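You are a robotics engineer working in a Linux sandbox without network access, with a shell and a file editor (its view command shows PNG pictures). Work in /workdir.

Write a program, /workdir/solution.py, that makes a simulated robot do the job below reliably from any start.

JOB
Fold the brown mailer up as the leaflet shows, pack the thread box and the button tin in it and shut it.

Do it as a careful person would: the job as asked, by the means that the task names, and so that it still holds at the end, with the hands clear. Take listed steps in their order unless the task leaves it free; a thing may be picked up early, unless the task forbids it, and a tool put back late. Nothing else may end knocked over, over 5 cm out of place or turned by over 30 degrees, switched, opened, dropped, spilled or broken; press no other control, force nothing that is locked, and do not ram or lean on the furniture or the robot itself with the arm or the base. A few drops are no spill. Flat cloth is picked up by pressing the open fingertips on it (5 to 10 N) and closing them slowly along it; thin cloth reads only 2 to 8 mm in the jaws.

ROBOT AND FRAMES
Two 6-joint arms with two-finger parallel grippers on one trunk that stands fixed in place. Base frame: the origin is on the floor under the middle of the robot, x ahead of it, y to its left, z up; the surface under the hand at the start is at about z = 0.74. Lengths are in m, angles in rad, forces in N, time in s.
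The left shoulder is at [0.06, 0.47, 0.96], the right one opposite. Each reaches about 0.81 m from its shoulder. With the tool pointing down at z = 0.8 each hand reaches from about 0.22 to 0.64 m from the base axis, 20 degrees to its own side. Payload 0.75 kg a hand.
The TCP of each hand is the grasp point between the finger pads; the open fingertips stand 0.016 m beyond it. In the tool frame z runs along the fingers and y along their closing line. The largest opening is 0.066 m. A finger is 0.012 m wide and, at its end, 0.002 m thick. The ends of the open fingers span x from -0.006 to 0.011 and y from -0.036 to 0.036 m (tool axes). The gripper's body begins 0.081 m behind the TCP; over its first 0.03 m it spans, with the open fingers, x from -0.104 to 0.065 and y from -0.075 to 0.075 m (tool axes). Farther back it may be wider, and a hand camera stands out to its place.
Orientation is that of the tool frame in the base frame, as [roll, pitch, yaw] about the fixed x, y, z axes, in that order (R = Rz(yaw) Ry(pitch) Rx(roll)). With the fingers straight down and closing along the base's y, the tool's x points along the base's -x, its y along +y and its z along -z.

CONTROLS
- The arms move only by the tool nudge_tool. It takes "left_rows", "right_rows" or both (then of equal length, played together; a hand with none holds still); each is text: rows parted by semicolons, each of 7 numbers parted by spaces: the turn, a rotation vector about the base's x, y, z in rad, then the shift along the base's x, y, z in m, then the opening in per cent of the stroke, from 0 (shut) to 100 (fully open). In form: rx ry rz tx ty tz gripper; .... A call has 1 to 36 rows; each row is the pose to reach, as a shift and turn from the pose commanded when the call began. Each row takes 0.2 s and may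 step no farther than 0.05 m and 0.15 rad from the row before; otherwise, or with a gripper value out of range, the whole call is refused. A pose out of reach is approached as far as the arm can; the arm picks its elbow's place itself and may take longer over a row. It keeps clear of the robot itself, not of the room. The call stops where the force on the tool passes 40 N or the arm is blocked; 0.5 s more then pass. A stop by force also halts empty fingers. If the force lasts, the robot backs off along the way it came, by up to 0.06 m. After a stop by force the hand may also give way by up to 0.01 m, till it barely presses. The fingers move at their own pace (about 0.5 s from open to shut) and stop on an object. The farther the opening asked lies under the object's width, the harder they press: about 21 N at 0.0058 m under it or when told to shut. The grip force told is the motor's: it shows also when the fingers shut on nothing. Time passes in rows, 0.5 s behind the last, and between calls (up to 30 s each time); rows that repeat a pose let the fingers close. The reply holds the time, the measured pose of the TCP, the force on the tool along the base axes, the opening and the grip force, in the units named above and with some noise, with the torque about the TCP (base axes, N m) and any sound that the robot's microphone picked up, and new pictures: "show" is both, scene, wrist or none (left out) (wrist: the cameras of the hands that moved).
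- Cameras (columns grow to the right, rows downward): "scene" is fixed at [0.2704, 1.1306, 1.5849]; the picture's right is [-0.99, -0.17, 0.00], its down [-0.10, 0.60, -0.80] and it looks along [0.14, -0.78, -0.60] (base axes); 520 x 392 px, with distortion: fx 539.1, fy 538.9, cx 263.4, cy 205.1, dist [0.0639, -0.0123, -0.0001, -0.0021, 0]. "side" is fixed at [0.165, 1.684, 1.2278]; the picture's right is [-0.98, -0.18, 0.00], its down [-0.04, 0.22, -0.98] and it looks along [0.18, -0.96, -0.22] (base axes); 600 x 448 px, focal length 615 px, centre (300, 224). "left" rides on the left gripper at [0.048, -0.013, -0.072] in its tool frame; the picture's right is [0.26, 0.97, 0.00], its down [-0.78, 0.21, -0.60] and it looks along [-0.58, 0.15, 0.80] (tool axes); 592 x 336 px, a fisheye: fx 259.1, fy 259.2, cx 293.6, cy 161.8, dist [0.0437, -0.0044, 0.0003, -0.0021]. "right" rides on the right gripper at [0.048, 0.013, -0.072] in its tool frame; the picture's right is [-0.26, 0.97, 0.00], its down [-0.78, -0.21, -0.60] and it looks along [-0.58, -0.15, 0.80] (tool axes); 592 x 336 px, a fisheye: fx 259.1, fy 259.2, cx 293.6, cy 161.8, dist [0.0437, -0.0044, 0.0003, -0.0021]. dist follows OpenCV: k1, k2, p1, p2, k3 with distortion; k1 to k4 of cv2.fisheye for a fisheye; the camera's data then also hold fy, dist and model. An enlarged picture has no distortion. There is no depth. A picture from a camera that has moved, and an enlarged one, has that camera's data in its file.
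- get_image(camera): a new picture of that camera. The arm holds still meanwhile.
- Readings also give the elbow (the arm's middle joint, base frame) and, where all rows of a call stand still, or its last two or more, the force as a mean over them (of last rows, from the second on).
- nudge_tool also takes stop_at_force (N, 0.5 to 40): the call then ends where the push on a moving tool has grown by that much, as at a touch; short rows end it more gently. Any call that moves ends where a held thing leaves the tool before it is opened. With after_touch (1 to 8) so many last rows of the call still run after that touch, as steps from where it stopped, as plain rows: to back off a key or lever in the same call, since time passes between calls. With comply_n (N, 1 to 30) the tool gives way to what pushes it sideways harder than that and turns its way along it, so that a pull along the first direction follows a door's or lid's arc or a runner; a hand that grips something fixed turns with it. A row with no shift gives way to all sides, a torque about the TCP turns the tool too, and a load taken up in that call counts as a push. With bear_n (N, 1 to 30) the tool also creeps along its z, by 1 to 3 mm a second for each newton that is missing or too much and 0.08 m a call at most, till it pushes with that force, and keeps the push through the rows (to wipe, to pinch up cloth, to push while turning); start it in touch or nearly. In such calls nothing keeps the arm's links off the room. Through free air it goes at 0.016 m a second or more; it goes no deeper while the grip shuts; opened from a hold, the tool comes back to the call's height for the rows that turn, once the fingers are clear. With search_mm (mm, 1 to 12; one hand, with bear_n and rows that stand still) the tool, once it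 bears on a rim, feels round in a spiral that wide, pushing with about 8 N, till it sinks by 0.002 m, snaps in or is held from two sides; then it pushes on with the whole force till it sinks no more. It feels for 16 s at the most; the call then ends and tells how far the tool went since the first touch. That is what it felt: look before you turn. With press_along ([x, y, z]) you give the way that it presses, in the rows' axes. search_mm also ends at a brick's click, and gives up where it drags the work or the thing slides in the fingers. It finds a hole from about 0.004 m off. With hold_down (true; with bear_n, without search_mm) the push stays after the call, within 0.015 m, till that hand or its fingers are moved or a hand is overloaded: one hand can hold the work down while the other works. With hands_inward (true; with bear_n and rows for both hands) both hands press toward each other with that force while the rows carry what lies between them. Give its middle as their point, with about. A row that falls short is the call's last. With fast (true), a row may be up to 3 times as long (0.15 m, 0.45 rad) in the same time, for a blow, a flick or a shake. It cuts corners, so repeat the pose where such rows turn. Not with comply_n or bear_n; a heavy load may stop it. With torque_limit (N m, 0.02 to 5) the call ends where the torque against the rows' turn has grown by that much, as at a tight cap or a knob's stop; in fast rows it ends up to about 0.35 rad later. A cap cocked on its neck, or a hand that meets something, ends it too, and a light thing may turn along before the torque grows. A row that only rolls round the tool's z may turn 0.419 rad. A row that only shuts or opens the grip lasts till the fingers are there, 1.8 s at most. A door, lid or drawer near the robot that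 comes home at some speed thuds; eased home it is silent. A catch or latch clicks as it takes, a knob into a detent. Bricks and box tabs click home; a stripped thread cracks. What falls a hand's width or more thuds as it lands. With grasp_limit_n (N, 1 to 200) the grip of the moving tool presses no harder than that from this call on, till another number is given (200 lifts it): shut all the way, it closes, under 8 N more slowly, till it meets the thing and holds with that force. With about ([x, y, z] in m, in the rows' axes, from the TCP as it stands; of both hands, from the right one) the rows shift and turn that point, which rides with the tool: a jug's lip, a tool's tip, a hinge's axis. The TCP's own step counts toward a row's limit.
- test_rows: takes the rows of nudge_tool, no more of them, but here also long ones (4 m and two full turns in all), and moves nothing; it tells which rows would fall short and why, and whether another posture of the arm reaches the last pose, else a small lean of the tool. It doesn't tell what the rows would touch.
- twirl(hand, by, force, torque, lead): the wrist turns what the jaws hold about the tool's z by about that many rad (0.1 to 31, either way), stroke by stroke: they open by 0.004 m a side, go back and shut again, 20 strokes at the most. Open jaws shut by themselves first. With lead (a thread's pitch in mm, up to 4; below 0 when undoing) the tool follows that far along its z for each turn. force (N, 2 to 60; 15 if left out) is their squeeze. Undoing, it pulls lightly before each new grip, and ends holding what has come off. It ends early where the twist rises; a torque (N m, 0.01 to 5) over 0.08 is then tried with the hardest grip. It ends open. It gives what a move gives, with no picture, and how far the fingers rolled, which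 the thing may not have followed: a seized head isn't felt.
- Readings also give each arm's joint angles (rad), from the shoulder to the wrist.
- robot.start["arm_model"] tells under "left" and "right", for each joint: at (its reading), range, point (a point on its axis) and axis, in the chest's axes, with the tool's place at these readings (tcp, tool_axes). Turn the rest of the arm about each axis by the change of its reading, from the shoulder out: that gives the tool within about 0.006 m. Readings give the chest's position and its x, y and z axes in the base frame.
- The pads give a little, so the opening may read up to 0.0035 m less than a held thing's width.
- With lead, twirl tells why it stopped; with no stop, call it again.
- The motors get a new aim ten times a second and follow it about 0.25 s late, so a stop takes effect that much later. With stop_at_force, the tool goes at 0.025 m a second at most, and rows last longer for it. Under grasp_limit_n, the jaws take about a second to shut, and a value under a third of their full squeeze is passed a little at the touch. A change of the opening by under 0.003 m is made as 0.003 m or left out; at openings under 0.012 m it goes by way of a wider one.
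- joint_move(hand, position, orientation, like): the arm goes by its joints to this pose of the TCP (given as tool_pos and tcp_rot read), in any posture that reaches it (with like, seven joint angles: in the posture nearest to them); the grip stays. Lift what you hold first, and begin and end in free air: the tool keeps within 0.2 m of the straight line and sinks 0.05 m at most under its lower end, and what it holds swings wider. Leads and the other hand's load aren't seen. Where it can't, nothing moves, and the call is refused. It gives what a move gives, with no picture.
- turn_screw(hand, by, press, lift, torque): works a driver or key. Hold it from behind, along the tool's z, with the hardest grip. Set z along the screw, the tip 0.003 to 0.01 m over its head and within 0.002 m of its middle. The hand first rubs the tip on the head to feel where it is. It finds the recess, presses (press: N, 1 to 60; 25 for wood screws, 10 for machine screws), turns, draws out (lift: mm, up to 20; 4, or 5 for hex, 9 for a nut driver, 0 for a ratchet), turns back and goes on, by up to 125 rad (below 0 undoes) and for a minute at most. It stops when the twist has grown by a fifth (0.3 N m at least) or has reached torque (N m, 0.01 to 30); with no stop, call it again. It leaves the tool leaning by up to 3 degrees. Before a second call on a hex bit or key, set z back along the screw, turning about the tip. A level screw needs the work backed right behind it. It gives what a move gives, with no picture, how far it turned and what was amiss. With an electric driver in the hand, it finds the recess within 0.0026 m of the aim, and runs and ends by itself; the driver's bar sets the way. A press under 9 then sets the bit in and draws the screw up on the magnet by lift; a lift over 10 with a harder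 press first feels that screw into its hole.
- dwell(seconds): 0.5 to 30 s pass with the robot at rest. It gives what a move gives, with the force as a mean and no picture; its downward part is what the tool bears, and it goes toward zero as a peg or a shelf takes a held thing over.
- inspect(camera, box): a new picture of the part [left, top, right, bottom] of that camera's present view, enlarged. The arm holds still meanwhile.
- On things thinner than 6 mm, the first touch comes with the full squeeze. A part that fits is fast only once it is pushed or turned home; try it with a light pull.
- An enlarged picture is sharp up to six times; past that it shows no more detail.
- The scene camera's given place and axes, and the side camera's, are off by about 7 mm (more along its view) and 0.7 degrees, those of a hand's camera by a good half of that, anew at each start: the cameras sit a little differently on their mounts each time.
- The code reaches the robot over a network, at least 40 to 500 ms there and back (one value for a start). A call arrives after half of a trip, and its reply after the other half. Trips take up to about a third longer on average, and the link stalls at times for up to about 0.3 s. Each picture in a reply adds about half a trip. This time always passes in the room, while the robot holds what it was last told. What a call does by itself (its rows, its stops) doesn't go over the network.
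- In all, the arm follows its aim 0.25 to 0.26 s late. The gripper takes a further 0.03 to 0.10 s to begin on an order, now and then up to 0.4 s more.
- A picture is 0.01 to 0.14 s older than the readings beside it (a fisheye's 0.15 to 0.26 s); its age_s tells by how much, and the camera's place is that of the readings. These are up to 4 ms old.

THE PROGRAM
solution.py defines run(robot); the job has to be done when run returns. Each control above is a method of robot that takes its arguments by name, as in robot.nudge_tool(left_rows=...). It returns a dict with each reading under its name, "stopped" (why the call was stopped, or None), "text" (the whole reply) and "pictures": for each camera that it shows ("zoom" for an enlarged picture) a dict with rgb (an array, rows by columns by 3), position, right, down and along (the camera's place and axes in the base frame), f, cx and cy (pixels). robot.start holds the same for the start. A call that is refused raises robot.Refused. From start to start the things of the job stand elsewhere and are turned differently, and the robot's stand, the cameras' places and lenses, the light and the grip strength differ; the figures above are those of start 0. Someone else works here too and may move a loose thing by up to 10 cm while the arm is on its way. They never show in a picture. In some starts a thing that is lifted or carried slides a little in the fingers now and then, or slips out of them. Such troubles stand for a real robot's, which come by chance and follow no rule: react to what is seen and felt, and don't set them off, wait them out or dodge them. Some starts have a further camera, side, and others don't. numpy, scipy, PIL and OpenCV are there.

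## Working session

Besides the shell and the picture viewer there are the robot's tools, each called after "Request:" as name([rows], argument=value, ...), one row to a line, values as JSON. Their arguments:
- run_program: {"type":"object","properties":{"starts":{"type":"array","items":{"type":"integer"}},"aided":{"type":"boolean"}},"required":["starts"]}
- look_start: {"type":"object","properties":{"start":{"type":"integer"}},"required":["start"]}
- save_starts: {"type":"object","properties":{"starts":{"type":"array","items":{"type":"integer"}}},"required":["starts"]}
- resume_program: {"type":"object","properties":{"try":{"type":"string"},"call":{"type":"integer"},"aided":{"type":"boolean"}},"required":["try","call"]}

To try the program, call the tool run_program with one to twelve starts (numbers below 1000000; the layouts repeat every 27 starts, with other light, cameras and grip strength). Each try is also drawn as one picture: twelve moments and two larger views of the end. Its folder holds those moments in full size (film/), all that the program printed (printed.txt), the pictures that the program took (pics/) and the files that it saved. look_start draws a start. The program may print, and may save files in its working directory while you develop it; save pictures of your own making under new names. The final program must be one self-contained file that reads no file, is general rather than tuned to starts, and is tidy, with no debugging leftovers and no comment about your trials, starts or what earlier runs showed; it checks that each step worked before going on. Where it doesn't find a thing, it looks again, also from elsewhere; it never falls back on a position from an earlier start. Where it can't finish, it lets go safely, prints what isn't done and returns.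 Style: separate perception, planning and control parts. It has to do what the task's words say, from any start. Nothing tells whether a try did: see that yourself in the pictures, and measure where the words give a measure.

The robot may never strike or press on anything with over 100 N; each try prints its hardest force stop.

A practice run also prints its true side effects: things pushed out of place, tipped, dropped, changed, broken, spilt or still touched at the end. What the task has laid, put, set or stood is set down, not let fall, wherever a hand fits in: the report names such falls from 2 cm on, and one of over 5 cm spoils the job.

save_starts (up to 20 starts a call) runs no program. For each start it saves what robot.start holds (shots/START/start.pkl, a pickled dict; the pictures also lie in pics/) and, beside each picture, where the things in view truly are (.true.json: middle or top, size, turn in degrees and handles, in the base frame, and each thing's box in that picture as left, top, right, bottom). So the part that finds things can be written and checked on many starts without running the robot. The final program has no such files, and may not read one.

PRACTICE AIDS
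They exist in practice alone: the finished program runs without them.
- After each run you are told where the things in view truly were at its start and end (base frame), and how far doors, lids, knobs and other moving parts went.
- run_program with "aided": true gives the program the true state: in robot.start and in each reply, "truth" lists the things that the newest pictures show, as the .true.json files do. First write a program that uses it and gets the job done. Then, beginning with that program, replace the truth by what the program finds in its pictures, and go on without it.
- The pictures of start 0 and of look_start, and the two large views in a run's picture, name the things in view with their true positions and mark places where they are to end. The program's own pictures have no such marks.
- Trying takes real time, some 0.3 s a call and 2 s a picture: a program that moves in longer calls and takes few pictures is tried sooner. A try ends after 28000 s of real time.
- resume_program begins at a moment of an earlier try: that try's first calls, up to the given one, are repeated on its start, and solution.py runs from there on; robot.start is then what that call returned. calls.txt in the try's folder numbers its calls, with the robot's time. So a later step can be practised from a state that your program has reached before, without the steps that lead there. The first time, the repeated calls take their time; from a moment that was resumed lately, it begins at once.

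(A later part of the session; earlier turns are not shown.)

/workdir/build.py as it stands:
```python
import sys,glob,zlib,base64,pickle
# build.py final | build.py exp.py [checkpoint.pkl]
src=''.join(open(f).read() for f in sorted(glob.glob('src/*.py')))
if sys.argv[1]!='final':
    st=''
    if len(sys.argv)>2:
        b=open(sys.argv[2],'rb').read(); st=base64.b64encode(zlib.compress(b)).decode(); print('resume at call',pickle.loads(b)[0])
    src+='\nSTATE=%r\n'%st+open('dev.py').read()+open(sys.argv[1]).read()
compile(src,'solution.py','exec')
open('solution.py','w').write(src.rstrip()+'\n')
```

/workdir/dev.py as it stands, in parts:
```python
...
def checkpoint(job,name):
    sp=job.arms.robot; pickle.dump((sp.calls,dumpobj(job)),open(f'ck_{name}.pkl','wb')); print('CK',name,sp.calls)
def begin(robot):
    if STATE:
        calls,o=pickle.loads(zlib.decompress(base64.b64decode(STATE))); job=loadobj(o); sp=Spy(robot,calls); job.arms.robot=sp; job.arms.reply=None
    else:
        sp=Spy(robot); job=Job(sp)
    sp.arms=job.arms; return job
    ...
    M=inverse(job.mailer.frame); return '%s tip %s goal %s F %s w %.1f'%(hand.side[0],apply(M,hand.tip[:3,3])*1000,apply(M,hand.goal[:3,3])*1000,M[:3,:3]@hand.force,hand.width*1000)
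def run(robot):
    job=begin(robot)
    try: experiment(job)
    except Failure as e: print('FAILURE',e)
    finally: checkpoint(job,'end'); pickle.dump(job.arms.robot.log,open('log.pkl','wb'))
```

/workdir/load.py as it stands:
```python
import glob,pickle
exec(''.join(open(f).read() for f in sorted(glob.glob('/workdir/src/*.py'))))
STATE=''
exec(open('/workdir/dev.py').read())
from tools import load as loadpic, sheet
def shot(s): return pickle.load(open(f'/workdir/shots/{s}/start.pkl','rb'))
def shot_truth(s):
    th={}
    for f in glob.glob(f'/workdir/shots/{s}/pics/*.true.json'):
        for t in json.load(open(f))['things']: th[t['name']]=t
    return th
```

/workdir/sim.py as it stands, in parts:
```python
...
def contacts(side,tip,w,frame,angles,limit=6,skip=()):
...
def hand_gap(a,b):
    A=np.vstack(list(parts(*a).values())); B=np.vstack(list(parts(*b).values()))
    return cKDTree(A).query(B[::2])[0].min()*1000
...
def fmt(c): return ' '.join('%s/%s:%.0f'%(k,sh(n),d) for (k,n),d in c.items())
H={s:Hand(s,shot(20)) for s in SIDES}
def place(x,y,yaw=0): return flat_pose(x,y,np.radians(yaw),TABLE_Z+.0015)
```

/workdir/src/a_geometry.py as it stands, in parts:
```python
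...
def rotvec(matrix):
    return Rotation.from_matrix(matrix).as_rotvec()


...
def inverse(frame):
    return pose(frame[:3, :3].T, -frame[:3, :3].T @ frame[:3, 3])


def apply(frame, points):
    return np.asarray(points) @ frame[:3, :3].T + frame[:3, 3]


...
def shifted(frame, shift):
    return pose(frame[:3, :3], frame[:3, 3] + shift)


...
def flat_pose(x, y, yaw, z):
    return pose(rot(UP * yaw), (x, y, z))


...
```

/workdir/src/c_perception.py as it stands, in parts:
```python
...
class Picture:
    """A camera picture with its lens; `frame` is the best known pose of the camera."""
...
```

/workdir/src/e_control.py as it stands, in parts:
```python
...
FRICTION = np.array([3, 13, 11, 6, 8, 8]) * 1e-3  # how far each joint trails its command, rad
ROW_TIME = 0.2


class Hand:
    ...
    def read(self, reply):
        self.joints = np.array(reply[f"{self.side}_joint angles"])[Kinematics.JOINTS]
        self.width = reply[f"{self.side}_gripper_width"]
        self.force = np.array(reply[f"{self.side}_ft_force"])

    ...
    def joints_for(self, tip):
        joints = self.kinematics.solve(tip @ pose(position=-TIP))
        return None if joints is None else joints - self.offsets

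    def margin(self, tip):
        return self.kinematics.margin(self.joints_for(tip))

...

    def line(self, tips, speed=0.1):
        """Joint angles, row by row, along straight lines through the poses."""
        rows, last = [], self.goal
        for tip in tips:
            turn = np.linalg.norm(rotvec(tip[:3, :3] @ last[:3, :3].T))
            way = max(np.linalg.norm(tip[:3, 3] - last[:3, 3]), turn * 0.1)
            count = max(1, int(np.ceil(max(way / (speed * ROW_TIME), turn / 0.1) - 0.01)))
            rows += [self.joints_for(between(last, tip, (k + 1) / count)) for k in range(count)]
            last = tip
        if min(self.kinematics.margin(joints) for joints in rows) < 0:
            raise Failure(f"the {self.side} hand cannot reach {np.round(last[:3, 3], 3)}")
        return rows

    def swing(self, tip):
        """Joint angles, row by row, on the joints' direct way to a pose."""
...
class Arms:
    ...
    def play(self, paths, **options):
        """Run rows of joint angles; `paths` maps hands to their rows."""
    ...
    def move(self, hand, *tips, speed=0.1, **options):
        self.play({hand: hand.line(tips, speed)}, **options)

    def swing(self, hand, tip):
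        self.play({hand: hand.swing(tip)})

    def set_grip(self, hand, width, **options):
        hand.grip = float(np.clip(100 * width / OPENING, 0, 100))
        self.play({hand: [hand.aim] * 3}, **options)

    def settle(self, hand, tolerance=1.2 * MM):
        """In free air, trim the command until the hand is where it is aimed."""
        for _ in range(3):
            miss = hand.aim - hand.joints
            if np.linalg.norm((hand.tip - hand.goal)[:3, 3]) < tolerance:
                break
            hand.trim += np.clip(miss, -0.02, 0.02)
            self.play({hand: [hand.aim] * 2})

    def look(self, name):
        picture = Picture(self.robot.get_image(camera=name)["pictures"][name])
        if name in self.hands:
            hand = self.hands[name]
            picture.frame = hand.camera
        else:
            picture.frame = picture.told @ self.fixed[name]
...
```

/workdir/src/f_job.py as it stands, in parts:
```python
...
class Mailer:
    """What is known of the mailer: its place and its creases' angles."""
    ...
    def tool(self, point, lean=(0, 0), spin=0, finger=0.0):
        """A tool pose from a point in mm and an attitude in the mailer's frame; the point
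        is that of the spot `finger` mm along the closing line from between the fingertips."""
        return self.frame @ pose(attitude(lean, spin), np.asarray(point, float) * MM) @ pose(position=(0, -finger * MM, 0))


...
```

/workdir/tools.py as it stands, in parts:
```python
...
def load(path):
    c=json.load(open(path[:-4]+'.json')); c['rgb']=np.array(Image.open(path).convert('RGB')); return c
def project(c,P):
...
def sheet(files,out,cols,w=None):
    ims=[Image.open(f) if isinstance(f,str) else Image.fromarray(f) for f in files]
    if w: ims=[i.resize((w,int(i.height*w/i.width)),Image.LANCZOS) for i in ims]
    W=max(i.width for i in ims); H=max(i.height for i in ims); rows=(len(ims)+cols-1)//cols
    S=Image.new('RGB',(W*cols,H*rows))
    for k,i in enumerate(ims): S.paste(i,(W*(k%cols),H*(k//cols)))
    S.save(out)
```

```bash
cd /workdir && cat src/c_perception.py sim.py lay.py trk.py tools.py exp.py
```

```text
# ---------------------------------------------------------------- perception

class Picture:
    """A camera picture with its lens; `frame` is the best known pose of the camera."""

    def __init__(self, data, frame=None):
        self.rgb = cv2.GaussianBlur(np.asarray(data["rgb"], np.float32), (0, 0), 0.6)
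        self.told = pose(np.array([data["right"], data["down"], data["along"]], float).T, data["position"])
        self.told[:3, :3] = Rotation.from_matrix(self.told[:3, :3]).as_matrix()
        self.frame = self.told if frame is None else frame
        self.focal = np.array([data["f"], data.get("fy", data["f"])])
        self.centre = np.array([data["cx"], data["cy"]])
        self.model, self.dist = data.get("model"), data.get("dist")
        self.bright = self.rgb.max(2)
        self.warmth = self.rgb[..., 0] - self.rgb[..., 2]

    def lens(self, points):
        """Pixels of points given in the camera's axes."""
        d = self.dist
        if self.model == "fisheye":
            radius = np.maximum(np.linalg.norm(points[..., :2], axis=-1), 1e-9)
            angle = np.minimum(np.arctan2(radius, points[..., 2]), 1.5)
            a2 = angle ** 2
            xy = points[..., :2] * (angle * (1 + a2 * (d[0] + a2 * (d[1] + a2 * (d[2] + a2 * d[3])))) / radius)[..., None]
        else:
            xy = np.clip(points[..., :2] / np.maximum(points[..., 2:], 1e-3), -1.5, 1.5)
            if d is not None:
                x, y, r2 = xy[..., 0], xy[..., 1], (xy ** 2).sum(-1)
                k = 1 + r2 * (d[0] + r2 * (d[1] + r2 * d[4]))
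                xy = np.stack([x * k + 2 * d[2] * x * y + d[3] * (r2 + 2 * x * x),
                               y * k + d[2] * (r2 + 2 * y * y) + 2 * d[3] * x * y], -1)
        return xy * self.focal + self.centre

    def project(self, points):
        return self.lens(apply(inverse(self.frame), points))

    def shows(self, pixels, border=3):
        height, width = self.bright.shape
        within = (pixels > border).all(-1) & (pixels < np.array([width, height]) - 1 - border).all(-1)
        if self.model == "fisheye":
            within &= np.linalg.norm(pixels - self.centre, axis=-1) < 0.485 * width
        return within


def sample(image, pixels):
    return map_coordinates(image, [pixels[..., 1], pixels[..., 0]], order=1, mode="nearest")


def image_normals(picture, view, points, tangents):
    """Pixels of points on an edge, seen through `view`, and the edge's normals there."""
    pixels = picture.lens(apply(view, points))
    along = unit(picture.lens(apply(view, points + 0.5 * MM * tangents)) - pixels)
    return pixels, np.stack([-along[:, 1], along[:, 0]], 1)


def peak_of(scores, steps):
    """Place and height of each row's highest score."""
    rows, k = np.arange(len(scores)), scores.argmax(1).clip(1, scores.shape[1] - 2)
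    before, top, after = scores[rows, k - 1], scores[rows, k], scores[rows, k + 1]
    part = np.clip(0.5 * (before - after) / np.minimum(before - 2 * top + after, -1e-6), -1, 1)
    return steps[k] + part * (steps[1] - steps[0]), top * (before > 0) * (after > 0)


MOUNT_SPREAD = np.array([0.005] * 3 + [0.004] * 3)


def find_mount(picture, mount):
    """The hand camera's place on the tool, from the open fingers in its picture.
    Returns the place and a square root of its information, or None."""
    points, tangents = finger_border()
    view = inverse(mount)
    pixels, normals = image_normals(picture, view, points, tangents)
    dark = np.minimum(picture.bright, 140)
    shifts = np.stack(np.meshgrid(*[np.arange(-36.0, 37)] * 2), -1).reshape(-1, 1, 2)
    target = pixels.copy()
    for finger in np.split(np.arange(len(points)), 2):
        at, out = pixels[finger] + shifts, 3 * normals[finger]
        target[finger] += shifts[(sample(dark, at + out) - sample(dark, at - out)).sum(1).argmax()]

    def seen(x):
        return picture.lens(apply(inverse(mount @ twist(x)), points))

    fit = least_squares(lambda x: np.r_[(seen(x) - target).ravel() / 4, x / MOUNT_SPREAD],
                        np.zeros(6), x_scale=MOUNT_SPREAD)
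    for reach in (6, 3, 2):
        pixels, normals = image_normals(picture, inverse(mount @ twist(fit.x)), points, tangents)
        steps = np.arange(-reach, reach + 0.1, 0.25)
        line = pixels[:, None] + steps[:, None] * normals[:, None]
        offset, height = peak_of(sample(picture.bright, line + normals[:, None])
                                 - sample(picture.bright, line - normals[:, None]), steps)
        good, target = height > 25, pixels + offset[:, None] * normals
        fit = least_squares(lambda x: np.r_[((seen(x) - target) * normals).sum(1)[good] / 1.2, x / MOUNT_SPREAD],
                            fit.x, x_scale=MOUNT_SPREAD, loss="soft_l1")
    if good.sum() < 55 or np.median(np.abs(fit.fun[:-6])) > 0.6:
        return None
    return mount @ twist(fit.x), np.linalg.cholesky(fit.jac.T @ fit.jac).T


BORDER, BORDER_NORMALS = blank_border()


def card_evidence(picture, points):
    """Near 1 where the picture shows card, near -1 where it shows the table, else 0."""
    pixels = picture.project(points)
    rgb = np.stack([sample(picture.rgb[..., k], pixels) for k in range(3)], -1)
    bright = rgb.max(-1) + 1
    evidence = np.clip(((rgb[..., 0] - rgb[..., 2]) / bright - 0.08) / 0.15, -1, 1)
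    return evidence * (bright > 70) * picture.shows(pixels)


def search_blank(pictures, centre, reach, yaws):
    """Best place of the flat blank on the table near `centre`, and its score up to 1."""
    cell, half = 3 * MM, 0.29
    steps = np.arange(-reach - half, reach + half, cell)
    grid = np.stack([*np.meshgrid(centre[0] + steps, centre[1] + steps, indexing="ij"),
                     np.full((len(steps),) * 2, TABLE_Z + CARD)], -1)
    evidence = np.mean([card_evidence(p, grid) for p in pictures], axis=0).astype(np.float32)
    size, best = int(2 * half / cell), (-1.0, None)
    for yaw in yaws:
        pattern = np.zeros((size, size), np.float32)
        for depth in (-14, -7, 7, 14):
            spots = (BORDER - depth * MM * BORDER_NORMALS) @ rot(UP * yaw).T
            np.add.at(pattern, tuple(np.round((spots[:, :2] + half) / cell).astype(int).T), np.sign(depth))
        scores = cv2.matchTemplate(evidence, pattern, cv2.TM_CCORR) / (4 * len(BORDER))
        i, j = np.unravel_index(scores.argmax(), scores.shape)
        if scores[i, j] > best[0]:
            best = scores[i, j], flat_pose(*grid[i, j, :2] + half, yaw, TABLE_Z + CARD / 2)
    return best[1], best[0]


def fit_blank(picture, mailer):
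    """The camera's pose in the mailer's frame, from the flat blank's border.
    Returns the pose and its covariance (as a twist in the camera's axes), or None."""
    camera = inverse(mailer) @ picture.frame
    tangents = np.cross(BORDER_NORMALS, UP)
    for reach in (14, 9, 5, 3, 2):
        pixels, normals = image_normals(picture, inverse(camera), BORDER, tangents)
        outward = picture.lens(apply(inverse(camera), BORDER + MM * BORDER_NORMALS)) - pixels
        normals *= np.sign((outward * normals).sum(1))[:, None]
        steps = np.arange(-reach, reach + 0.1, 0.5)
        line, n = pixels[:, None] + steps[:, None] * normals[:, None], normals[:, None]
        card_to_table = ((sample(picture.warmth, line - 3 * n) > 25) & (sample(picture.warmth, line + 3 * n) < 12)
                         & (sample(picture.bright, line + 3 * n) > 70))
        offset, height = peak_of((sample(picture.warmth, line - n) - sample(picture.warmth, line + n)) * card_to_table, steps)
        good = (height > 15) & picture.shows(pixels)
        if good.sum() < 50:
            return None
        target = pixels + offset[:, None] * normals

        def misses(x):
            seen = picture.lens(apply(inverse(camera @ twist(x)), BORDER[good]))
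            return ((seen - target[good]) * normals[good]).sum(1)

        fit = least_squares(misses, np.zeros(6), loss="cauchy", f_scale=max(0.5, reach / 6), x_scale=[0.1] * 3 + [0.02] * 3)
        camera = camera @ twist(fit.x)
    if np.median(np.abs(fit.fun)) > 0.6:
        return None
    return camera, np.linalg.inv(fit.jac.T @ fit.jac + 1e-3 * np.eye(6))


def calibrate(hands, views, mailers):
    """Fit the arms' joint offsets, the cameras' mounts and the places of the blank to the
    views, each a tuple (side, joints, index of the blank's place, camera pose, covariance).
    Updates the hands and returns the places and each view's miss."""
    slack = np.diag(np.square([0.003] * 3 + [0.0008] * 3))
    weights = [np.linalg.cholesky(np.linalg.inv(view[4] + slack)).T for view in views]
    sides = list(hands)

    def unpack(x):
        arms = {side: x[12 * i:12 * i + 12] for i, side in enumerate(sides)}
        places = [shifted(m @ twist([0, 0, p[2], p[0], p[1], 0]), UP * (TABLE_Z + CARD / 2 + x[24] - m[2, 3]))
                  for m, p in zip(mailers, x[25:].reshape(-1, 3))]
        return arms, places

    def misses(x):
        arms, places = unpack(x)
        out = []
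        for (side, joints, place, camera, _), weight in zip(views, weights):
            hand, arm = hands[side], arms[side]
            model = hand.kinematics.forward(joints + arm[:6]) @ hand.seen_mount @ twist(arm[6:])
            miss = inverse(places[place] @ camera) @ model
            out.append(weight @ np.r_[rotvec(miss[:3, :3]), miss[:3, 3]])
        for side, arm in arms.items():
            out += [arm[:6] / [0.012, 0.012, 0.012, 0.04, 0.04, 0.04], hands[side].mount_weight @ arm[6:]]
        return np.concatenate(out + [x[24:25] / 0.003, x[25:] / 0.2])

    fit = least_squares(misses, np.zeros(25 + 3 * len(mailers)), loss="soft_l1", f_scale=2.0, x_scale=0.01)
    arms, places = unpack(fit.x)
    for side, arm in arms.items():
        hands[side].offsets, hands[side].mount = arm[:6], hands[side].seen_mount @ twist(arm[6:])
    return places, np.linalg.norm(fit.fun[:6 * len(views)].reshape(-1, 6), axis=1)


from load import *
from scipy.spatial import cKDTree, ConvexHull
def surf(V,step=3.):
    V=np.array(V,float); H=ConvexHull(V); out=[]
    for s in H.simplices:
        a,b,c=V[s]; n=int(max(np.linalg.norm(b-a),np.linalg.norm(c-a),np.linalg.norm(c-b))/step)+1
        out+=[a+(b-a)*i/n+(c-a)*j/n for i in range(n+1) for j in range(n+1-i)]
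    P=np.array(out); _,k=np.unique(np.round(P/step*1.3),axis=0,return_index=True); return np.vstack([V,P[k]])
def slab(*levels): return [(x-2.5,y,-h) for h,xs,ys in levels for x in xs for y in ys]
FING=surf(slab((0,(-2.4,7.5),(.3,2.5)),(62,(-26,20),(6,27)),(86,(-20,16),(6,27))),2.)
BODY={'rail':surf(slab((86,(-27,27),(-76,76)),(116,(-27,27),(-76,76))),5),'motor':surf(slab((116,(-35,30),(-25,25)),(225,(-35,30),(-28,28))),7),
      'd405':surf(slab((113,(-110,-62),(-22,22)),(158,(-100,-30),(-22,22))),6)}
CAM={s:surf(slab((80,(40,66),(-13*k-12,-13*k+12)),(105,(27,62),(-13*k-12,-13*k+12))),5) for s,k in SIDES.items()}
def parts(side,tip,w):
    P={'f+':FING+[0,w/2,0],'f-':(FING+[0,w/2,0])*[1,-1,1],'cam':CAM[side],**BODY}
    return {k:apply(tip,v*MM) for k,v in P.items()}
def arm_points(hand,q):
    _,pts,_=hand.kinematics.chain(q); return np.linspace(pts[2],pts[4],12)
def panel_dist(name,frame,P):
    q=apply(inverse(frame),P); o=PANELS[name].outline[:,:2]; a=o; d=np.roll(o,-1,0)-o
    t=np.clip(((q[:,None,:2]-a)*d).sum(-1)/(d*d).sum(-1),0,1); e=np.linalg.norm(q[:,None,:2]-a-t[...,None]*d,axis=-1).min(1)
    e=np.where(inside_outline(PANELS[name].outline,q),0,e); z=np.abs(q[:,2])-.0015
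    return np.where(e>0,np.hypot(e,np.maximum(z,0)),z)
def platform_dist(P):
    return np.hypot(np.maximum(P[:,0]-.17,0),np.maximum(P[:,2]-.833,0)+np.maximum(.785-P[:,2],0)).min()
def contacts(side,tip,w,frame,angles,limit=6,skip=()):
    out={}; F=panel_frames(angles)
    for k,P in parts(side,tip,w).items():
        z=(P[:,2].min()-TABLE_Z)*1000
        if z<limit and k[0]!='f': out[k,'table']=z
        d=platform_dist(P)*1000
        if d<12: out[k,'PLAT']=d
        c=P.mean(0); r=np.linalg.norm(P-c,axis=1).max()
        for n in PANELS:
            if n in skip: continue
            f=frame@F[n]
            if panel_dist(n,f,c[None])[0]>r+limit*MM: continue
            d=panel_dist(n,f,P).min()*1000
            if d<limit: out[k,n]=d
    return out
def hand_gap(a,b):
    A=np.vstack(list(parts(*a).values())); B=np.vstack(list(parts(*b).values()))
    return cKDTree(A).query(B[::2])[0].min()*1000
def sh(n): return ''.join(w[0] for w in n.split()).upper() if ' ' in n else n
def fmt(c): return ' '.join('%s/%s:%.0f'%(k,sh(n),d) for (k,n),d in c.items())
H={s:Hand(s,shot(20)) for s in SIDES}
def place(x,y,yaw=0): return flat_pose(x,y,np.radians(yaw),TABLE_Z+.0015)
from load import *
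def tray_of(s):
    th=shot_truth(s); a,b=th['thread box'],th['button tin']
    c=(np.array(a['centre'][:2])+b['centre'][:2])/2; return c,np.radians(a['yaw']+4)
def tray_dist(s,P,tr=None):
    c,y=tr or tray_of(s); q=np.abs((P[...,:2]-c)@rot(UP*y)[:2,:2])-[.065,.095]
    return np.linalg.norm(np.maximum(q,0),axis=-1)+np.minimum(q.max(-1),0)
if __name__=='__main__':
  for s in range(27):
    th=shot_truth(s); m=th['brown mailer']; tr=tray_of(s); edge=m['centre'][0]-.10
    x=max(.35,edge+.13); out=[]
    for yaw in (-30,-20,-10,0,10,20):
        for y in np.arange(.3,-.1,-.005):
            if tray_dist(s,apply(flat_pose(x,y,np.radians(yaw),0),BORDER),tr).min()<.012: break
        out.append(int(y*1000+5))
    box=np.array([[u,v,0] for u in np.linspace(-.055,.055,9) for v in (-.09,-.06,0)])
    for y in np.arange(.3,-.15,-.005):
            if tray_dist(s,apply(flat_pose(x,y,0,0),box),tr).min()<.012: break
    print(s,'x %.3f'%x,out,'box',int(y*1000))
from load import *
import sys
L=pickle.load(open(sys.argv[1]+'/log.pkl','rb')); K={h:Kinematics(shot(20),h) for h in SIDES}
for e in L:
    if 'left_joint angles' not in e['r']: continue
    for h in e['moved'] or [e['kw'].get('hand')]:
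        H=e['hands'][h]; q=np.array(e['r'][h+'_joint angles'])[Kinematics.JOINTS]; qc=K[h].solve(H['cmd'])
        I=lambda a:' '.join('%4d'%round(x) for x in a)
        print(e['call'],h[0],I(np.degrees(q)),'| qc-q',I((qc-q)*1e3),'| aim-q',I((H['aim']-q)*1e3),'| hd',''.join('+' if x>.5 else '-' if x<-.5 else '0' for x in H['heading']))
import json,glob,pickle,numpy as np,cv2
from PIL import Image
def load(path):
    c=json.load(open(path[:-4]+'.json')); c['rgb']=np.array(Image.open(path).convert('RGB')); return c
def project(c,P):
    P=np.asarray(P,float); R=np.array([c['right'],c['down'],c['along']]); q=(P-np.array(c['position']))@R.T
    fx=c['f']; fy=c.get('fy',fx); m=c.get('model'); d=c.get('dist')
    if m=='fisheye':
        r=np.hypot(q[...,0],q[...,1]); th=np.arctan2(r,q[...,2]); t2=th*th
        s=th*(1+t2*(d[0]+t2*(d[1]+t2*(d[2]+t2*d[3]))))/np.maximum(r,1e-9); x=q[...,0]*s; y=q[...,1]*s
    else:
        x=q[...,0]/q[...,2]; y=q[...,1]/q[...,2]
        if m=='radial':
            r2=x*x+y*y; k=1+r2*(d[0]+r2*(d[1]+r2*d[4])); x,y=x*k+2*d[2]*x*y+d[3]*(r2+2*x*x),y*k+d[2]*(r2+2*y*y)+2*d[3]*x*y
    return np.stack([fx*x+c['cx'],fy*y+c['cy']],-1)
def rectify(c,o,yaw,z,ur,vr,res):
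    u=np.arange(ur[1],ur[0],-res); v=np.arange(vr[1],vr[0],-res); U,V=np.meshgrid(u,v,indexing='ij')
    P=np.stack([o[0]+U*np.cos(yaw)-V*np.sin(yaw),o[1]+U*np.sin(yaw)+V*np.cos(yaw),np.full_like(U,z)],-1)
    p=project(c,P).astype(np.float32); return cv2.remap(c['rgb'],p[...,0],p[...,1],cv2.INTER_CUBIC)
def sheet(files,out,cols,w=None):
    ims=[Image.open(f) if isinstance(f,str) else Image.fromarray(f) for f in files]
    if w: ims=[i.resize((w,int(i.height*w/i.width)),Image.LANCZOS) for i in ims]
    W=max(i.width for i in ims); H=max(i.height for i in ims); rows=(len(ims)+cols-1)//cols
    S=Image.new('RGB',(W*cols,H*rows))
    for k,i in enumerate(ims): S.paste(i,(W*(k%cols),H*(k//cols)))
    S.save(out)
def experiment(job):
    A=job.arms; L,R=A.left,A.right; M=job.mailer
    def fp(tag=''): print('  F',tag,apply(inverse(M.frame)@L.tip,[[0,L.width/2+.0003,0]]).ravel()*1000,inverse(M.frame)[:3,:3]@L.force,'w %.1f g %.1f'%(L.width*1000,A.reply['left_grip_force']),end=' ')
    u=76
    T=lambda p,le,f=-33.3:M.tool(p,(0,le),0,f)
    def arc(a,r=36): 
        a=np.radians(a); return T((u,84.8+r*np.cos(a)+1.5*np.sin(a),r*np.sin(a)-1.5*np.cos(a)),20,33.3)
    A.move(L,*[arc(x) for x in np.arange(90,34,-15)],speed=.05); fp('back'); truth(job,('side',))
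    A.robot.dwell(seconds=20); truth(job,('side',))
    for a,hold in ((135,0),(135,10),(150,0),(160,0)):
        A.move(L,*[arc(x) for x in np.arange(45,a+1,5)],speed=.05); fp(a); truth(job,('side',))
        if hold: A.robot.dwell(seconds=hold)
        A.move(L,*[arc(x) for x in np.arange(a,40,-15)],speed=.08); fp('back'); truth(job,('side',))
    A.look('left')
```

View /workdir/start0/pics/000_scene.png

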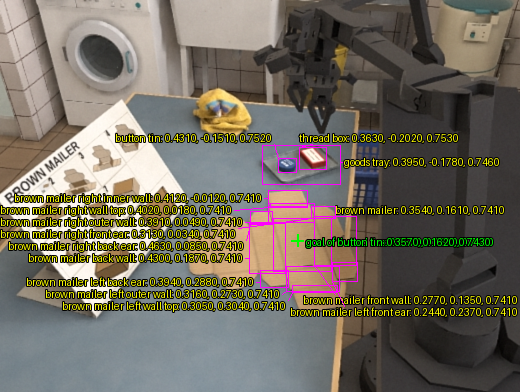

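```bash
cd /workdir && ls v runs runs/017* runs/016*; cat shots/20/pics/000_scene.true.json | head -c 5000
```

```text
runs:
003_start0
004_start0
005_start0
006_start20
007_start20
008_start20
009_start20
010_start20
011_start20
012_start20
013_start20
014_start20
015_start20
016_start20
017_start20

runs/016_start20:
calls.txt
ck_end.pkl
film
film.png
log.pkl
pics
printed.txt
solution.py

runs/017_start20:
calls.txt
ck_end.pkl
film
film.png
log.pkl
pics
printed.txt
solution.py

v:
a.png
b.png
scenes0.png
scenes1.png
scenes2.png
{"time_s": 0.0, "things": [{"name": "brown mailer", "centre": [0.335, 0.095, 0.741], "size": [0.176, 0.103, 0.003], "yaw": -80.0, "tilt": 0, "foot_top_z": [0.74, 0.743], "box": [284, 232, 340, 297]}, {"name": "thread box", "centre": [0.421, -0.202, 0.753], "size": [0.08, 0.046, 0.018], "yaw": 24.0, "tilt": 0, "foot_top_z": [0.744, 0.762], "box": [269, 160, 302, 180]}, {"name": "brown mailer inside", "top": [0.339, 0.095, 0.743], "size": [0.132, 0.076], "yaw": -80.0}, {"name": "button tin", "centre": [0.461, -0.277, 0.752], "size": [0.053, 0.053, 0.017], "yaw": 38.0, "tilt": 0, "foot_top_z": [0.744, 0.761], "box": [265, 144, 284, 160]}, {"name": "brown mailer back wall", "centre": [0.415, 0.109, 0.741], "moves": "turns", "axis": [0.18, -0.98, 0.0], "pivot": [0.386, 0.104, 0.741], "now": -0.0, "shut_open": [90.0, 0.0], "box": [259, 234, 291, 297]}, {"name": "brown mailer front wall", "centre": [0.256, 0.08, 0.741], "moves": "turns", "axis": [-0.18, 0.98, 0.0], "pivot": [0.284, 0.085, 0.741], "now": -0.0, "shut_open": [90.0, 0.0], "box": [327, 232, 367, 294]}, {"name": "brown mailer left outer wall", "centre": [0.314, 0.211, 0.741], "moves": "turns", "axis": [0.98, 0.18, 0.0], "pivot": [0.319, 0.181, 0.741], "now": -0.0, "shut_open": [90.0, 0.0],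 "box": [290, 295, 346, 323]}, {"name": "brown mailer right outer wall", "centre": [0.356, -0.022, 0.741], "moves": "turns", "axis": [-0.98, -0.18, 0.0], "pivot": [0.351, 0.008, 0.741], "now": -0.0, "shut_open": [90.0, 0.0], "box": [282, 213, 327, 232]}, {"name": "brown mailer left back ear", "centre": [0.394, 0.214, 0.741], "handles": [[0.388, 0.23, 0.741]], "moves": "turns", "axis": [0.98, 0.18, 0.0], "pivot": [0.4, 0.193, 0.741], "now": 0.0, "shut_open": [90.0, 0.0], "box": [263, 295, 291, 316]}, {"name": "brown mailer left front ear", "centre": [0.238, 0.186, 0.741], "handles": [[0.238, 0.204, 0.741]], "moves": "turns", "axis": [0.98, 0.18, 0.0], "pivot": [0.24, 0.164, 0.741], "now": -0.0, "shut_open": [90.0, 0.0], "box": [341, 292, 367, 314]}, {"name": "brown mailer right back ear", "centre": [0.432, 0.003, 0.741], "handles": [[0.432, -0.014, 0.741]], "moves": "turns", "axis": [-0.98, -0.18, 0.0], "pivot": [0.431, 0.026, 0.741], "now": 0.0, "shut_open": [90.0, 0.0], "box": [261, 219, 283, 235]}, {"name": "brown mailer right front ear", "centre": [0.276, -0.025, 0.741], "handles": [[0.283, -0.041, 0.741]], "moves": "turns", "axis": [-0.98, -0.18, 0.0], "pivot": [0.27, -0.003, 0.741], "now": -0.0, "shut_open": [90.0, 0.0], "box": [326, 218, 351, 232]}, {"name": "brown mailer left wall top", "centre": [0.308, 0.243, 0.741], "moves": "turns", "axis": [0.98, 0.18, 0.0], "pivot": [0.309, 0.24, 0.741], "now": -0.0, "shut_open": [90.0, 0.0], "box": [295, 320, 344, 325]}, {"name": "brown mailer right wall top", "centre": [0.362, -0.054, 0.741], "moves": "turns", "axis": [-0.98, -0.18, 0.0], "pivot": [0.361, -0.05, 0.741], "now": -0.0, "shut_open": [90.0, 0.0], "box": [283, 212, 322, 215]}, {"name": "brown mailer lid", "centre": [0.493, 0.123, 0.741], "moves": "turns", "axis":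 [0.18, -0.98, 0.0], "pivot": [0.444, 0.114, 0.741], "now": -0.0, "shut_open": [90.0, 0.0], "box": [215, 237, 263, 296]}, {"name": "brown mailer left inner wall", "centre": [0.303, 0.275, 0.741], "handles": [[0.299, 0.296, 0.741]], "moves": "turns", "axis": [0.98, 0.18, 0.0], "pivot": [0.308, 0.246, 0.741], "now": -0.0, "shut_open": [90.0, 0.0], "box": [295, 323, 348, 354]}]}
```

```bash
cd /workdir && python3 -c "
from load import *
th=shot_truth(20)
for k,t in th.items(): print(k,{a:b for a,b in t.items() if a in('shut_open','handles','size','now')})
"; cat runs/015_start20/solution.py | sed -n '/^def experiment/,$p'; cat runs/015_start20/printed.txt; cat runs/011_start20/solution.py | sed -n '/^def experiment/,$p'; ls pics start0/pics
```

```text
brown mailer {'size': [0.176, 0.103, 0.003]}
thread box {'size': [0.08, 0.046, 0.018]}
brown mailer inside {'size': [0.132, 0.076]}
button tin {'size': [0.053, 0.053, 0.017]}
brown mailer back wall {'now': -0.0, 'shut_open': [90.0, 0.0]}
brown mailer front wall {'now': -0.0, 'shut_open': [90.0, 0.0]}
brown mailer left outer wall {'now': -0.0, 'shut_open': [90.0, 0.0]}
brown mailer right outer wall {'now': -0.0, 'shut_open': [90.0, 0.0]}
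brown mailer left back ear {'handles': [[0.388, 0.23, 0.741]], 'now': 0.0, 'shut_open': [90.0, 0.0]}
brown mailer left front ear {'handles': [[0.238, 0.204, 0.741]], 'now': -0.0, 'shut_open': [90.0, 0.0]}
brown mailer right back ear {'handles': [[0.432, -0.014, 0.741]], 'now': 0.0, 'shut_open': [90.0, 0.0]}
brown mailer right front ear {'handles': [[0.283, -0.041, 0.741]], 'now': -0.0, 'shut_open': [90.0, 0.0]}
brown mailer left wall top {'now': -0.0, 'shut_open': [90.0, 0.0]}
brown mailer right wall top {'now': -0.0, 'shut_open': [90.0, 0.0]}
brown mailer lid {'now': -0.0, 'shut_open': [90.0, 0.0]}
brown mailer left inner wall {'handles': [[0.299, 0.296, 0.741]], 'now': -0.0, 'shut_open': [90.0, 0.0]}
def experiment(job):
    A=job.arms; L,R=A.left,A.right; M=job.mailer
    def fp(tag=''): print('  F',tag,apply(inverse(M.frame)@L.tip,[[0,L.width/2+.0003,0],[0,-L.width/2-.0003,0]]).ravel()*1000,inverse(M.frame)[:3,:3]@L.force,'w %.1f g %.1f'%(L.width*1000,A.reply['left_grip_force']),end=' ')
    A.move(L,M.tool((-100,40,60),(0,0),-90),speed=.05)
    u=76
    T=lambda p,le,f=-33.3:M.tool(p,(0,le),0,f)
    A.swing(L,T((u,72,60),3)); 
    A.move(L,T((u,72,12),3),speed=.05)
    A.move(L,T((u,72,-1.5),3),speed=.02); fp('down'); print()
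    L.grip=0
    A.play({L:[L.aim]*1},grasp_limit_n=8); fp('close'); truth(job,('side',))
    f=-L.width*500-.3; v=72+33.3+f
    for a in (4,8,12,16,20,25,30):
        A.move(L,T((u,v,-2),3-a,f),speed=.01); fp(a); truth(job,('side',))
        if L.width<.003: break
    A.look('left'); A.look('side')
    A.set_grip(L,.066); truth(job,('side',))
    A.move(L,T((u,v,60),0),speed=.05); truth(job,('side',))
    A.robot.dwell(seconds=10); truth(job,('side',))
  F down [ 74.2 139.8  -3.3  74.4  73.3   0.2] [-2.8  2.5 12.3] w 66.0 g 0.2 
  F close [ 75.5 133.8  -3.4  76.   82.9  -0.6] [-1.8  2.2 13.6] w 50.3 g 5.9 T[49]  ([0.363, 0.097, 0.741], 4.0, 0) 
  F 4 [ 77.7 133.5   1.1  78.   86.3  -0.2] [-8.8 10.5  8.2] w 46.6 g 5.0 T[51]  ([0.364, 0.097, 0.741], 4.0, 0) LBE=5
  F 8 [ 78.  133.    4.   78.4  87.2  -0.4] [-8.9  9.1  8.1] w 45.4 g 6.1 T[53]  ([0.365, 0.097, 0.741], 4.0, 0) LBE=9
  F 12 [ 78.6 131.8   7.7  79.   86.7   0.2] [-10.2  11.3   9.4] w 45.1 g 5.4 T[55]  ([0.365, 0.097, 0.741], 4.0, 0) LBE=13
  F 16 [ 78.5 131.4  11.3  78.9  88.4   1. ] [-9.7 10.4  7.8] w 43.7 g 5.2 T[57]  ([0.365, 0.097, 0.741], 4.0, 0) LBE=17
  F 20 [ 79.1 130.6  14.3  79.5  89.9   1.4] [-9.2 10.5  6.9] w 42.1 g 5.7 T[59]  ([0.365, 0.097, 0.741], 4.0, 0) LBE=21
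  F 25 [ 79.  128.4  18.6  79.3  89.    2.4] [-9.3 12.   7.2] w 42.0 g 5.3 T[61]  ([0.365, 0.097, 0.741], 3.0, 0) LBE=26
  F 30 [ 79.1 126.3  22.4  79.4  90.2   3.4] [-4.5  7.8  6.5] w 40.2 g 5.3 T[63]  ([0.365, 0.097, 0.741], 3.0, 0) LBE=32
T[67]  ([0.365, 0.097, 0.741], 3.0, 0) LBE=12
T[69]  ([0.365, 0.097, 0.741], 3.0, 0) LBE=12
T[71]  ([0.365, 0.097, 0.742], 3.0, 0) LBE=12
def experiment(job):
    A=job.arms; L,R=A.left,A.right; M=job.mailer
    job.slide_blank(flat_pose(.365,.10,0,M.frame[2,3])); print(M.frame[:3,3]*1000,np.degrees(rotvec(M.frame[:3,:3]))); truth(job,('side',))
    A.swing(L,M.tool((-80,60,120),(0,0),-90))
    checkpoint(job,'slid')
    A.set_grip(R,.04)
    A.swing(R,M.tool((0,-120,60),(0,-30),90)); A.move(R,M.tool((0,-120,15),(0,-30),90),M.tool((-3,-123,-3),(0,-30),90),speed=.03); print(rel(job,R))
    T=lambda p:M.tool(p,(-7,0),-90,-33.3)
    fp=lambda:print('  F',apply(inverse(M.frame)@L.tip,[0,-.0333,0])*1000,inverse(M.frame)[:3,:3]@L.force)
    A.move(L,T((-118,40,10)),speed=.05); fp()
    A.move(L,T((-118,40,-5)),speed=.02); fp()
    truth(job,('side',))
    checkpoint(job,'held')
    A.move(L,T((-104,40,-3)),speed=.02); fp(); truth(job,('side','left'))
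    for a in (5,10,20,30):
        A.move(L,T(arc(a,52.5)),speed=.02); fp(); truth(job,('side',))
    A.look('left')
    A.move(L,T((-122,40,30)),speed=.05); fp(); truth(job,('side',))
    A.robot.dwell(seconds=5); truth(job,('side',))
pics:

start0/pics:
000_left.json
000_left.png
000_right.json
000_right.png
000_scene.json
000_scene.png
000_side.json
000_side.png
```

View /workdir/runs/016_start20/film.png

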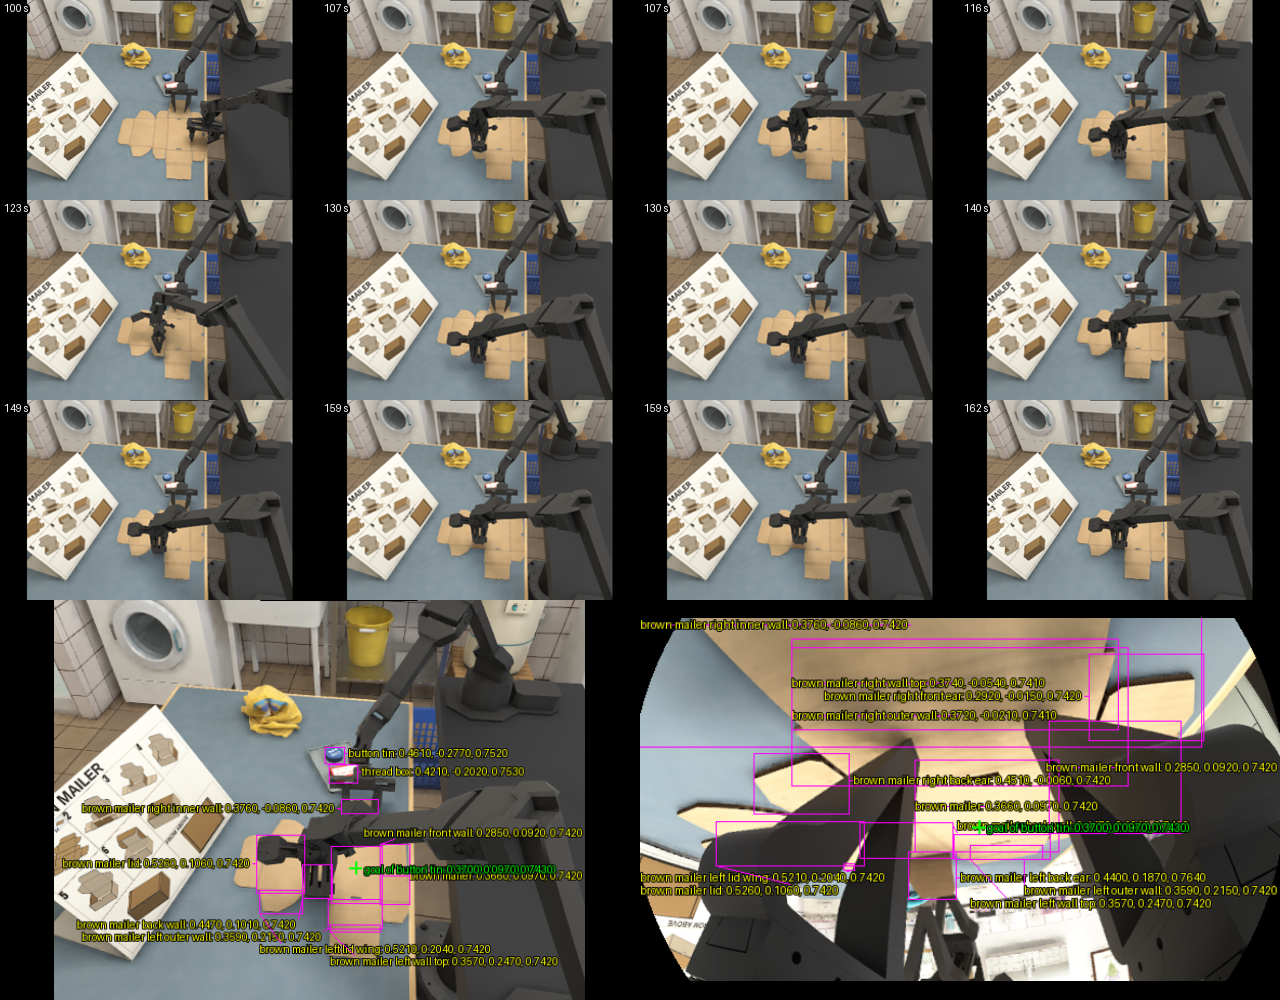

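```bash
cd /workdir && python3 - <<'E'
s=open('src/e_control.py').read()
s=s.replace('''ROW_TIME = 0.2
''','''MOST_TRIM = np.array([0.08, 0.03, 0.03, 0.2, 0.08, 0.08])  # as much as some 10 N at the fingertips need
ROW_TIME = 0.2
''')
s=s.replace('''    def line(self, tips, speed=0.1):''','''    def correct(self, bearing=None, gain=0.8):
        """Trim the command by what the hand misses of its aim, except along the direction it bears on."""
        miss = self.aim - self.joints
        if bearing is not None:
            tip, goal = self.tip, self.goal
            level = self.joints_for(shifted(goal, bearing * (bearing @ (tip - goal)[:3, 3])))
            miss = miss if level is None else level - self.joints
        overshot = (miss * self.heading < 0) & (np.abs(miss) > 0.002)
        self.heading = np.where(overshot, -np.sign(self.heading), self.heading)
        self.trim = np.clip(self.trim + gain * miss * np.where(overshot, 0.5, 1), -MOST_TRIM, MOST_TRIM)

    def line(self, tips, speed=0.1):''')
s=s.replace('''            miss = hand.aim - hand.joints
            if np.linalg.norm((hand.tip - hand.goal)[:3, 3]) < tolerance:
                break
            hand.trim += np.clip(miss, -0.02, 0.02)
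            self.play({hand: [hand.aim] * 2})
''','''            if np.linalg.norm((hand.tip - hand.goal)[:3, 3]) < tolerance:
                break
            hand.correct()
            self.play({hand: [hand.aim]})

    def track(self, hand, tips, speed=0.05, bearing=None):
        """Go through the poses under load, trimming the command after each."""
        for tip in tips:
            self.move(hand, tip, speed=speed)
            hand.correct(bearing)
''')
s=s.replace('''    def swing(self, hand, tip):
        self.play''','''    def swing(self, hand, tip):
        hand.trim = np.zeros(6)
        self.play''')
open('src/e_control.py','w').write(s)
s=open('dev.py').read()
s=s.replace('def run(robot):','''def fing(job,hand,tag=''):
    Mi=inverse(job.mailer.frame); w=hand.width/2+.0003
    f=lambda T:' '.join('(%.0f %.0f %.0f)'%tuple(p) for p in apply(Mi@T,[[0,w,0],[0,-w,0]] if w>.002 else [[0,0,0]])*1000)
    print(' ',hand.side[0],tag,f(hand.tip),'miss (%.0f %.0f %.0f)'%tuple(Mi[:3,:3]@(hand.tip-hand.goal)[:3,3]*1000),'%.0fd'%np.degrees(np.linalg.norm(rotvec(hand.tip[:3,:3].T@hand.goal[:3,:3]))),'w%.1f'%(hand.width*1000),end=' ')
def snap(job,cams=('side','scene'),half=.17,at=(0,0,.05),names=None):
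    sp=job.arms.robot; c0=sp.calls
    for c in cams:
        p=Picture(START[c]); P=apply(job.mailer.frame,at); px=p.project(P); r=p.focal[0]*half/np.linalg.norm(P-p.frame[:3,3])
        sp.inspect(camera=c,box=[int(px[0]-r),int(px[1]-r*.75),int(px[0]+r),int(px[1]+r*.75)])
    show(job,c0,names)
def show(job,c0,names=None,tag=''):
    sp=job.arms.robot
    out={k:t for k,t in sp.truth.items() if t['call']>c0}
    m=out.get('brown mailer')
    sh=lambda k:''.join(w[0] for w in k.split()).upper() if ' ' in k else k
    print('T[%d]'%sp.calls,tag,'(%.0f %.0f %.0f y%.0f t%.0f)'%(*np.array(m['centre'])*1000,m['yaw']+90,m['tilt']) if m else '',' '.join('%s=%.0f'%(sh(k),t['now']) for k,t in sorted(out.items()) if 'now' in t and (abs(t['now'])>2 if names is None else sh(k) in names)))
    return out
def truth(job,cams=('side',),names=None,tag=''):
    sp=job.arms.robot; c0=sp.calls
    for c in cams: sp.get_image(camera=c)
    return show(job,c0,names,tag)
def true_frame(job):
    m=job.arms.robot.truth['brown mailer']; job.mailer.frame=flat_pose(*m['centre'][:2],np.radians(m['yaw']+90),job.mailer.frame[2,3])
START={}
def run(robot):''')
s=s.replace("    job=begin(robot)\n","    job=begin(robot)\n    START.update({c:dict(d,rgb=np.zeros((4,4,3))) for c,d in CAMS.items()})\n")
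open('dev.py','w').write(s)
s=open('build.py').read()
s=s.replace("    src+='\\nSTATE=%r\\n'%st+","    import json; cams={c:json.load(open('start0/pics/000_%s.json'%c)) for c in('scene','side')}\n    if len(sys.argv)>2:\n        n=sys.argv[2].split('_start')[1].split('/')[0]\n        cams.update({c:json.load(open(f)) for c in cams for f in glob.glob('shots/%s/pics/000_%s.json'%(n,c))})\n    src+='\\nCAMS=%r\\nSTATE=%r\\n'%(cams,st)+")
open('build.py','w').write(s)
E
cat > sheet.py <<'E'
import sys,glob,os
from tools import sheet
# sheet.py run [cols] [width] [from] [to] [pattern]
a=sys.argv+[None]*6; d=sorted(glob.glob('runs/%03d_*'%int(a[1])))[0]
f=sorted(glob.glob(d+'/pics/*%s.png'%(a[6] or 'zoom*')))[int(a[4] or 0):int(a[5] or 99)]
print([os.path.basename(x)[:-4] for x in f]); sheet(f,'v/a.png',int(a[2] or 4),int(a[3] or 400))
E
cat > t.py <<'E'
from sim import *
for pl in (place(.362,.095,4),place(.365,.2,0),place(.365,.15,-20)):
  M=Mailer(pl); print()
  hold=M.tool((-25,-62,0),(-38,-25),0); print('hold',H['right'].margin(hold))
  for spin in(-90,90):
   for side in (0,15):
    out=[]
    for a in (0,15,30,45):
        f=33.3*np.sign(spin)  # finger at smaller u
        T=M.tool((47,103,0),(3-a,side),spin,f)
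        if a==0: print(apply(inverse(pl)@T,[[0,.0333,0],[0,-.0333,0]]).ravel()*1000)
        out.append('%.2f gap %.0f %s'%(H['left'].margin(T),hand_gap(('left',T,62),('right',hold,0)),fmt(contacts('left',T,62,pl,{'back':a},3,skip=('left outer','left back ear')))))
    print(spin,side,out)
E
python3 t.py
```

```text
hold 0.3003347173515742
[113.5 103.   -3.5  47.  103.    0. ]
-90 0 ['0.51 gap 122 ', '0.56 gap 100 ', '0.40 gap 68 ', '0.51 gap 38 ']
[113.5 102.5  -3.4  47.  103.    0. ]
-90 15 ['0.58 gap 144 ', '0.28 gap 116 ', '0.05 gap 88 ', '0.38 gap 65 ']
[ 47.  103.    0.  113.5 103.   -3.5]
90 0 ['0.52 gap 134 ', '0.54 gap 120 ', '-0.07 gap 114 ', '0.50 gap 102 ']
[ 47.  103.    0.  113.5 102.5  -3.4]
90 15 ['0.58 gap 154 ', '0.27 gap 145 ', '0.04 gap 139 ', '0.39 gap 123 ']

hold 0.16232789515041346
[113.5 103.   -3.5  47.  103.    0. ]
-90 0 ['0.61 gap 122 ', '0.41 gap 100 ', '0.18 gap 68 ', '0.40 gap 38 ']
[113.5 102.5  -3.4  47.  103.    0. ]
-90 15 ['0.63 gap 144 ', '0.28 gap 116 ', '0.02 gap 88 ', '0.08 gap 65 ']
[ 47.  103.    0.  113.5 103.   -3.5]
90 0 ['0.61 gap 134 ', '0.40 gap 120 ', '-0.06 gap 114 ', '0.40 gap 102 ']
[ 47.  103.    0.  113.5 102.5  -3.4]
90 15 ['0.63 gap 154 ', '0.28 gap 145 ', '0.03 gap 139 ', '0.05 gap 123 ']

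hold 0.16043521399069371
[113.5 103.   -3.5  47.  103.    0. ]
-90 0 ['0.44 gap 122 ', '0.52 gap 100 ', '0.15 gap 68 ', '0.22 gap 38 ']
[113.5 102.5  -3.4  47.  103.    0. ]
-90 15 ['0.45 gap 144 ', '0.50 gap 116 ', '0.15 gap 88 ', '0.28 gap 65 ']
[ 47.  103.    0.  113.5 103.   -3.5]
90 0 ['0.44 gap 134 ', '0.52 gap 120 ', '0.14 gap 114 ', '0.22 gap 102 ']
[ 47.  103.    0.  113.5 102.5  -3.4]
90 15 ['0.45 gap 154 ', '0.50 gap 145 ', '0.16 gap 139 ', '0.29 gap 123 ']
```

```bash
cd /workdir && cat > exp.py <<'E'
def experiment(job):
    A=job.arms; L,R=A.left,A.right; M=job.mailer
    A.set_grip(R,0)
    Hd=lambda z:M.tool((-25,-62,z),(-38,-25),0)
    A.swing(R,Hd(60)); A.move(R,Hd(12),speed=.05); A.settle(R); A.move(R,Hd(-8),speed=.02); fing(job,R,'hold'); truth(job)
    T=lambda p,le,f=-33.3:M.tool(p,(le,0),-90,f)
    v=103
    A.swing(L,T((47,v,60),3)); A.move(L,T((47,v,12),3),speed=.05); A.settle(L); fing(job,L,'over'); print()
    checkpoint(job,'over')
    A.move(L,T((47,v,-1.5),3),speed=.02); fing(job,L,'down'); print()
    L.grip=0
    A.play({L:[L.aim]*1},grasp_limit_n=8); fing(job,L,'close'); snap(job,('side',))
    f=-L.width*500-.3; u=47+33.3+f
    for a in (5,10,15,22,30,38,45):
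        A.move(L,T((u,v,-2),3-a,f),speed=.015); fing(job,L,a); snap(job,('side',))
        if L.width<.003: break
    A.look('left')
    checkpoint(job,'up')
    A.set_grip(L,.066); snap(job,('side',))
E
python3 build.py exp.py runs/011_start20/ck_slid.pkl
```

```text
resume at call 37
```

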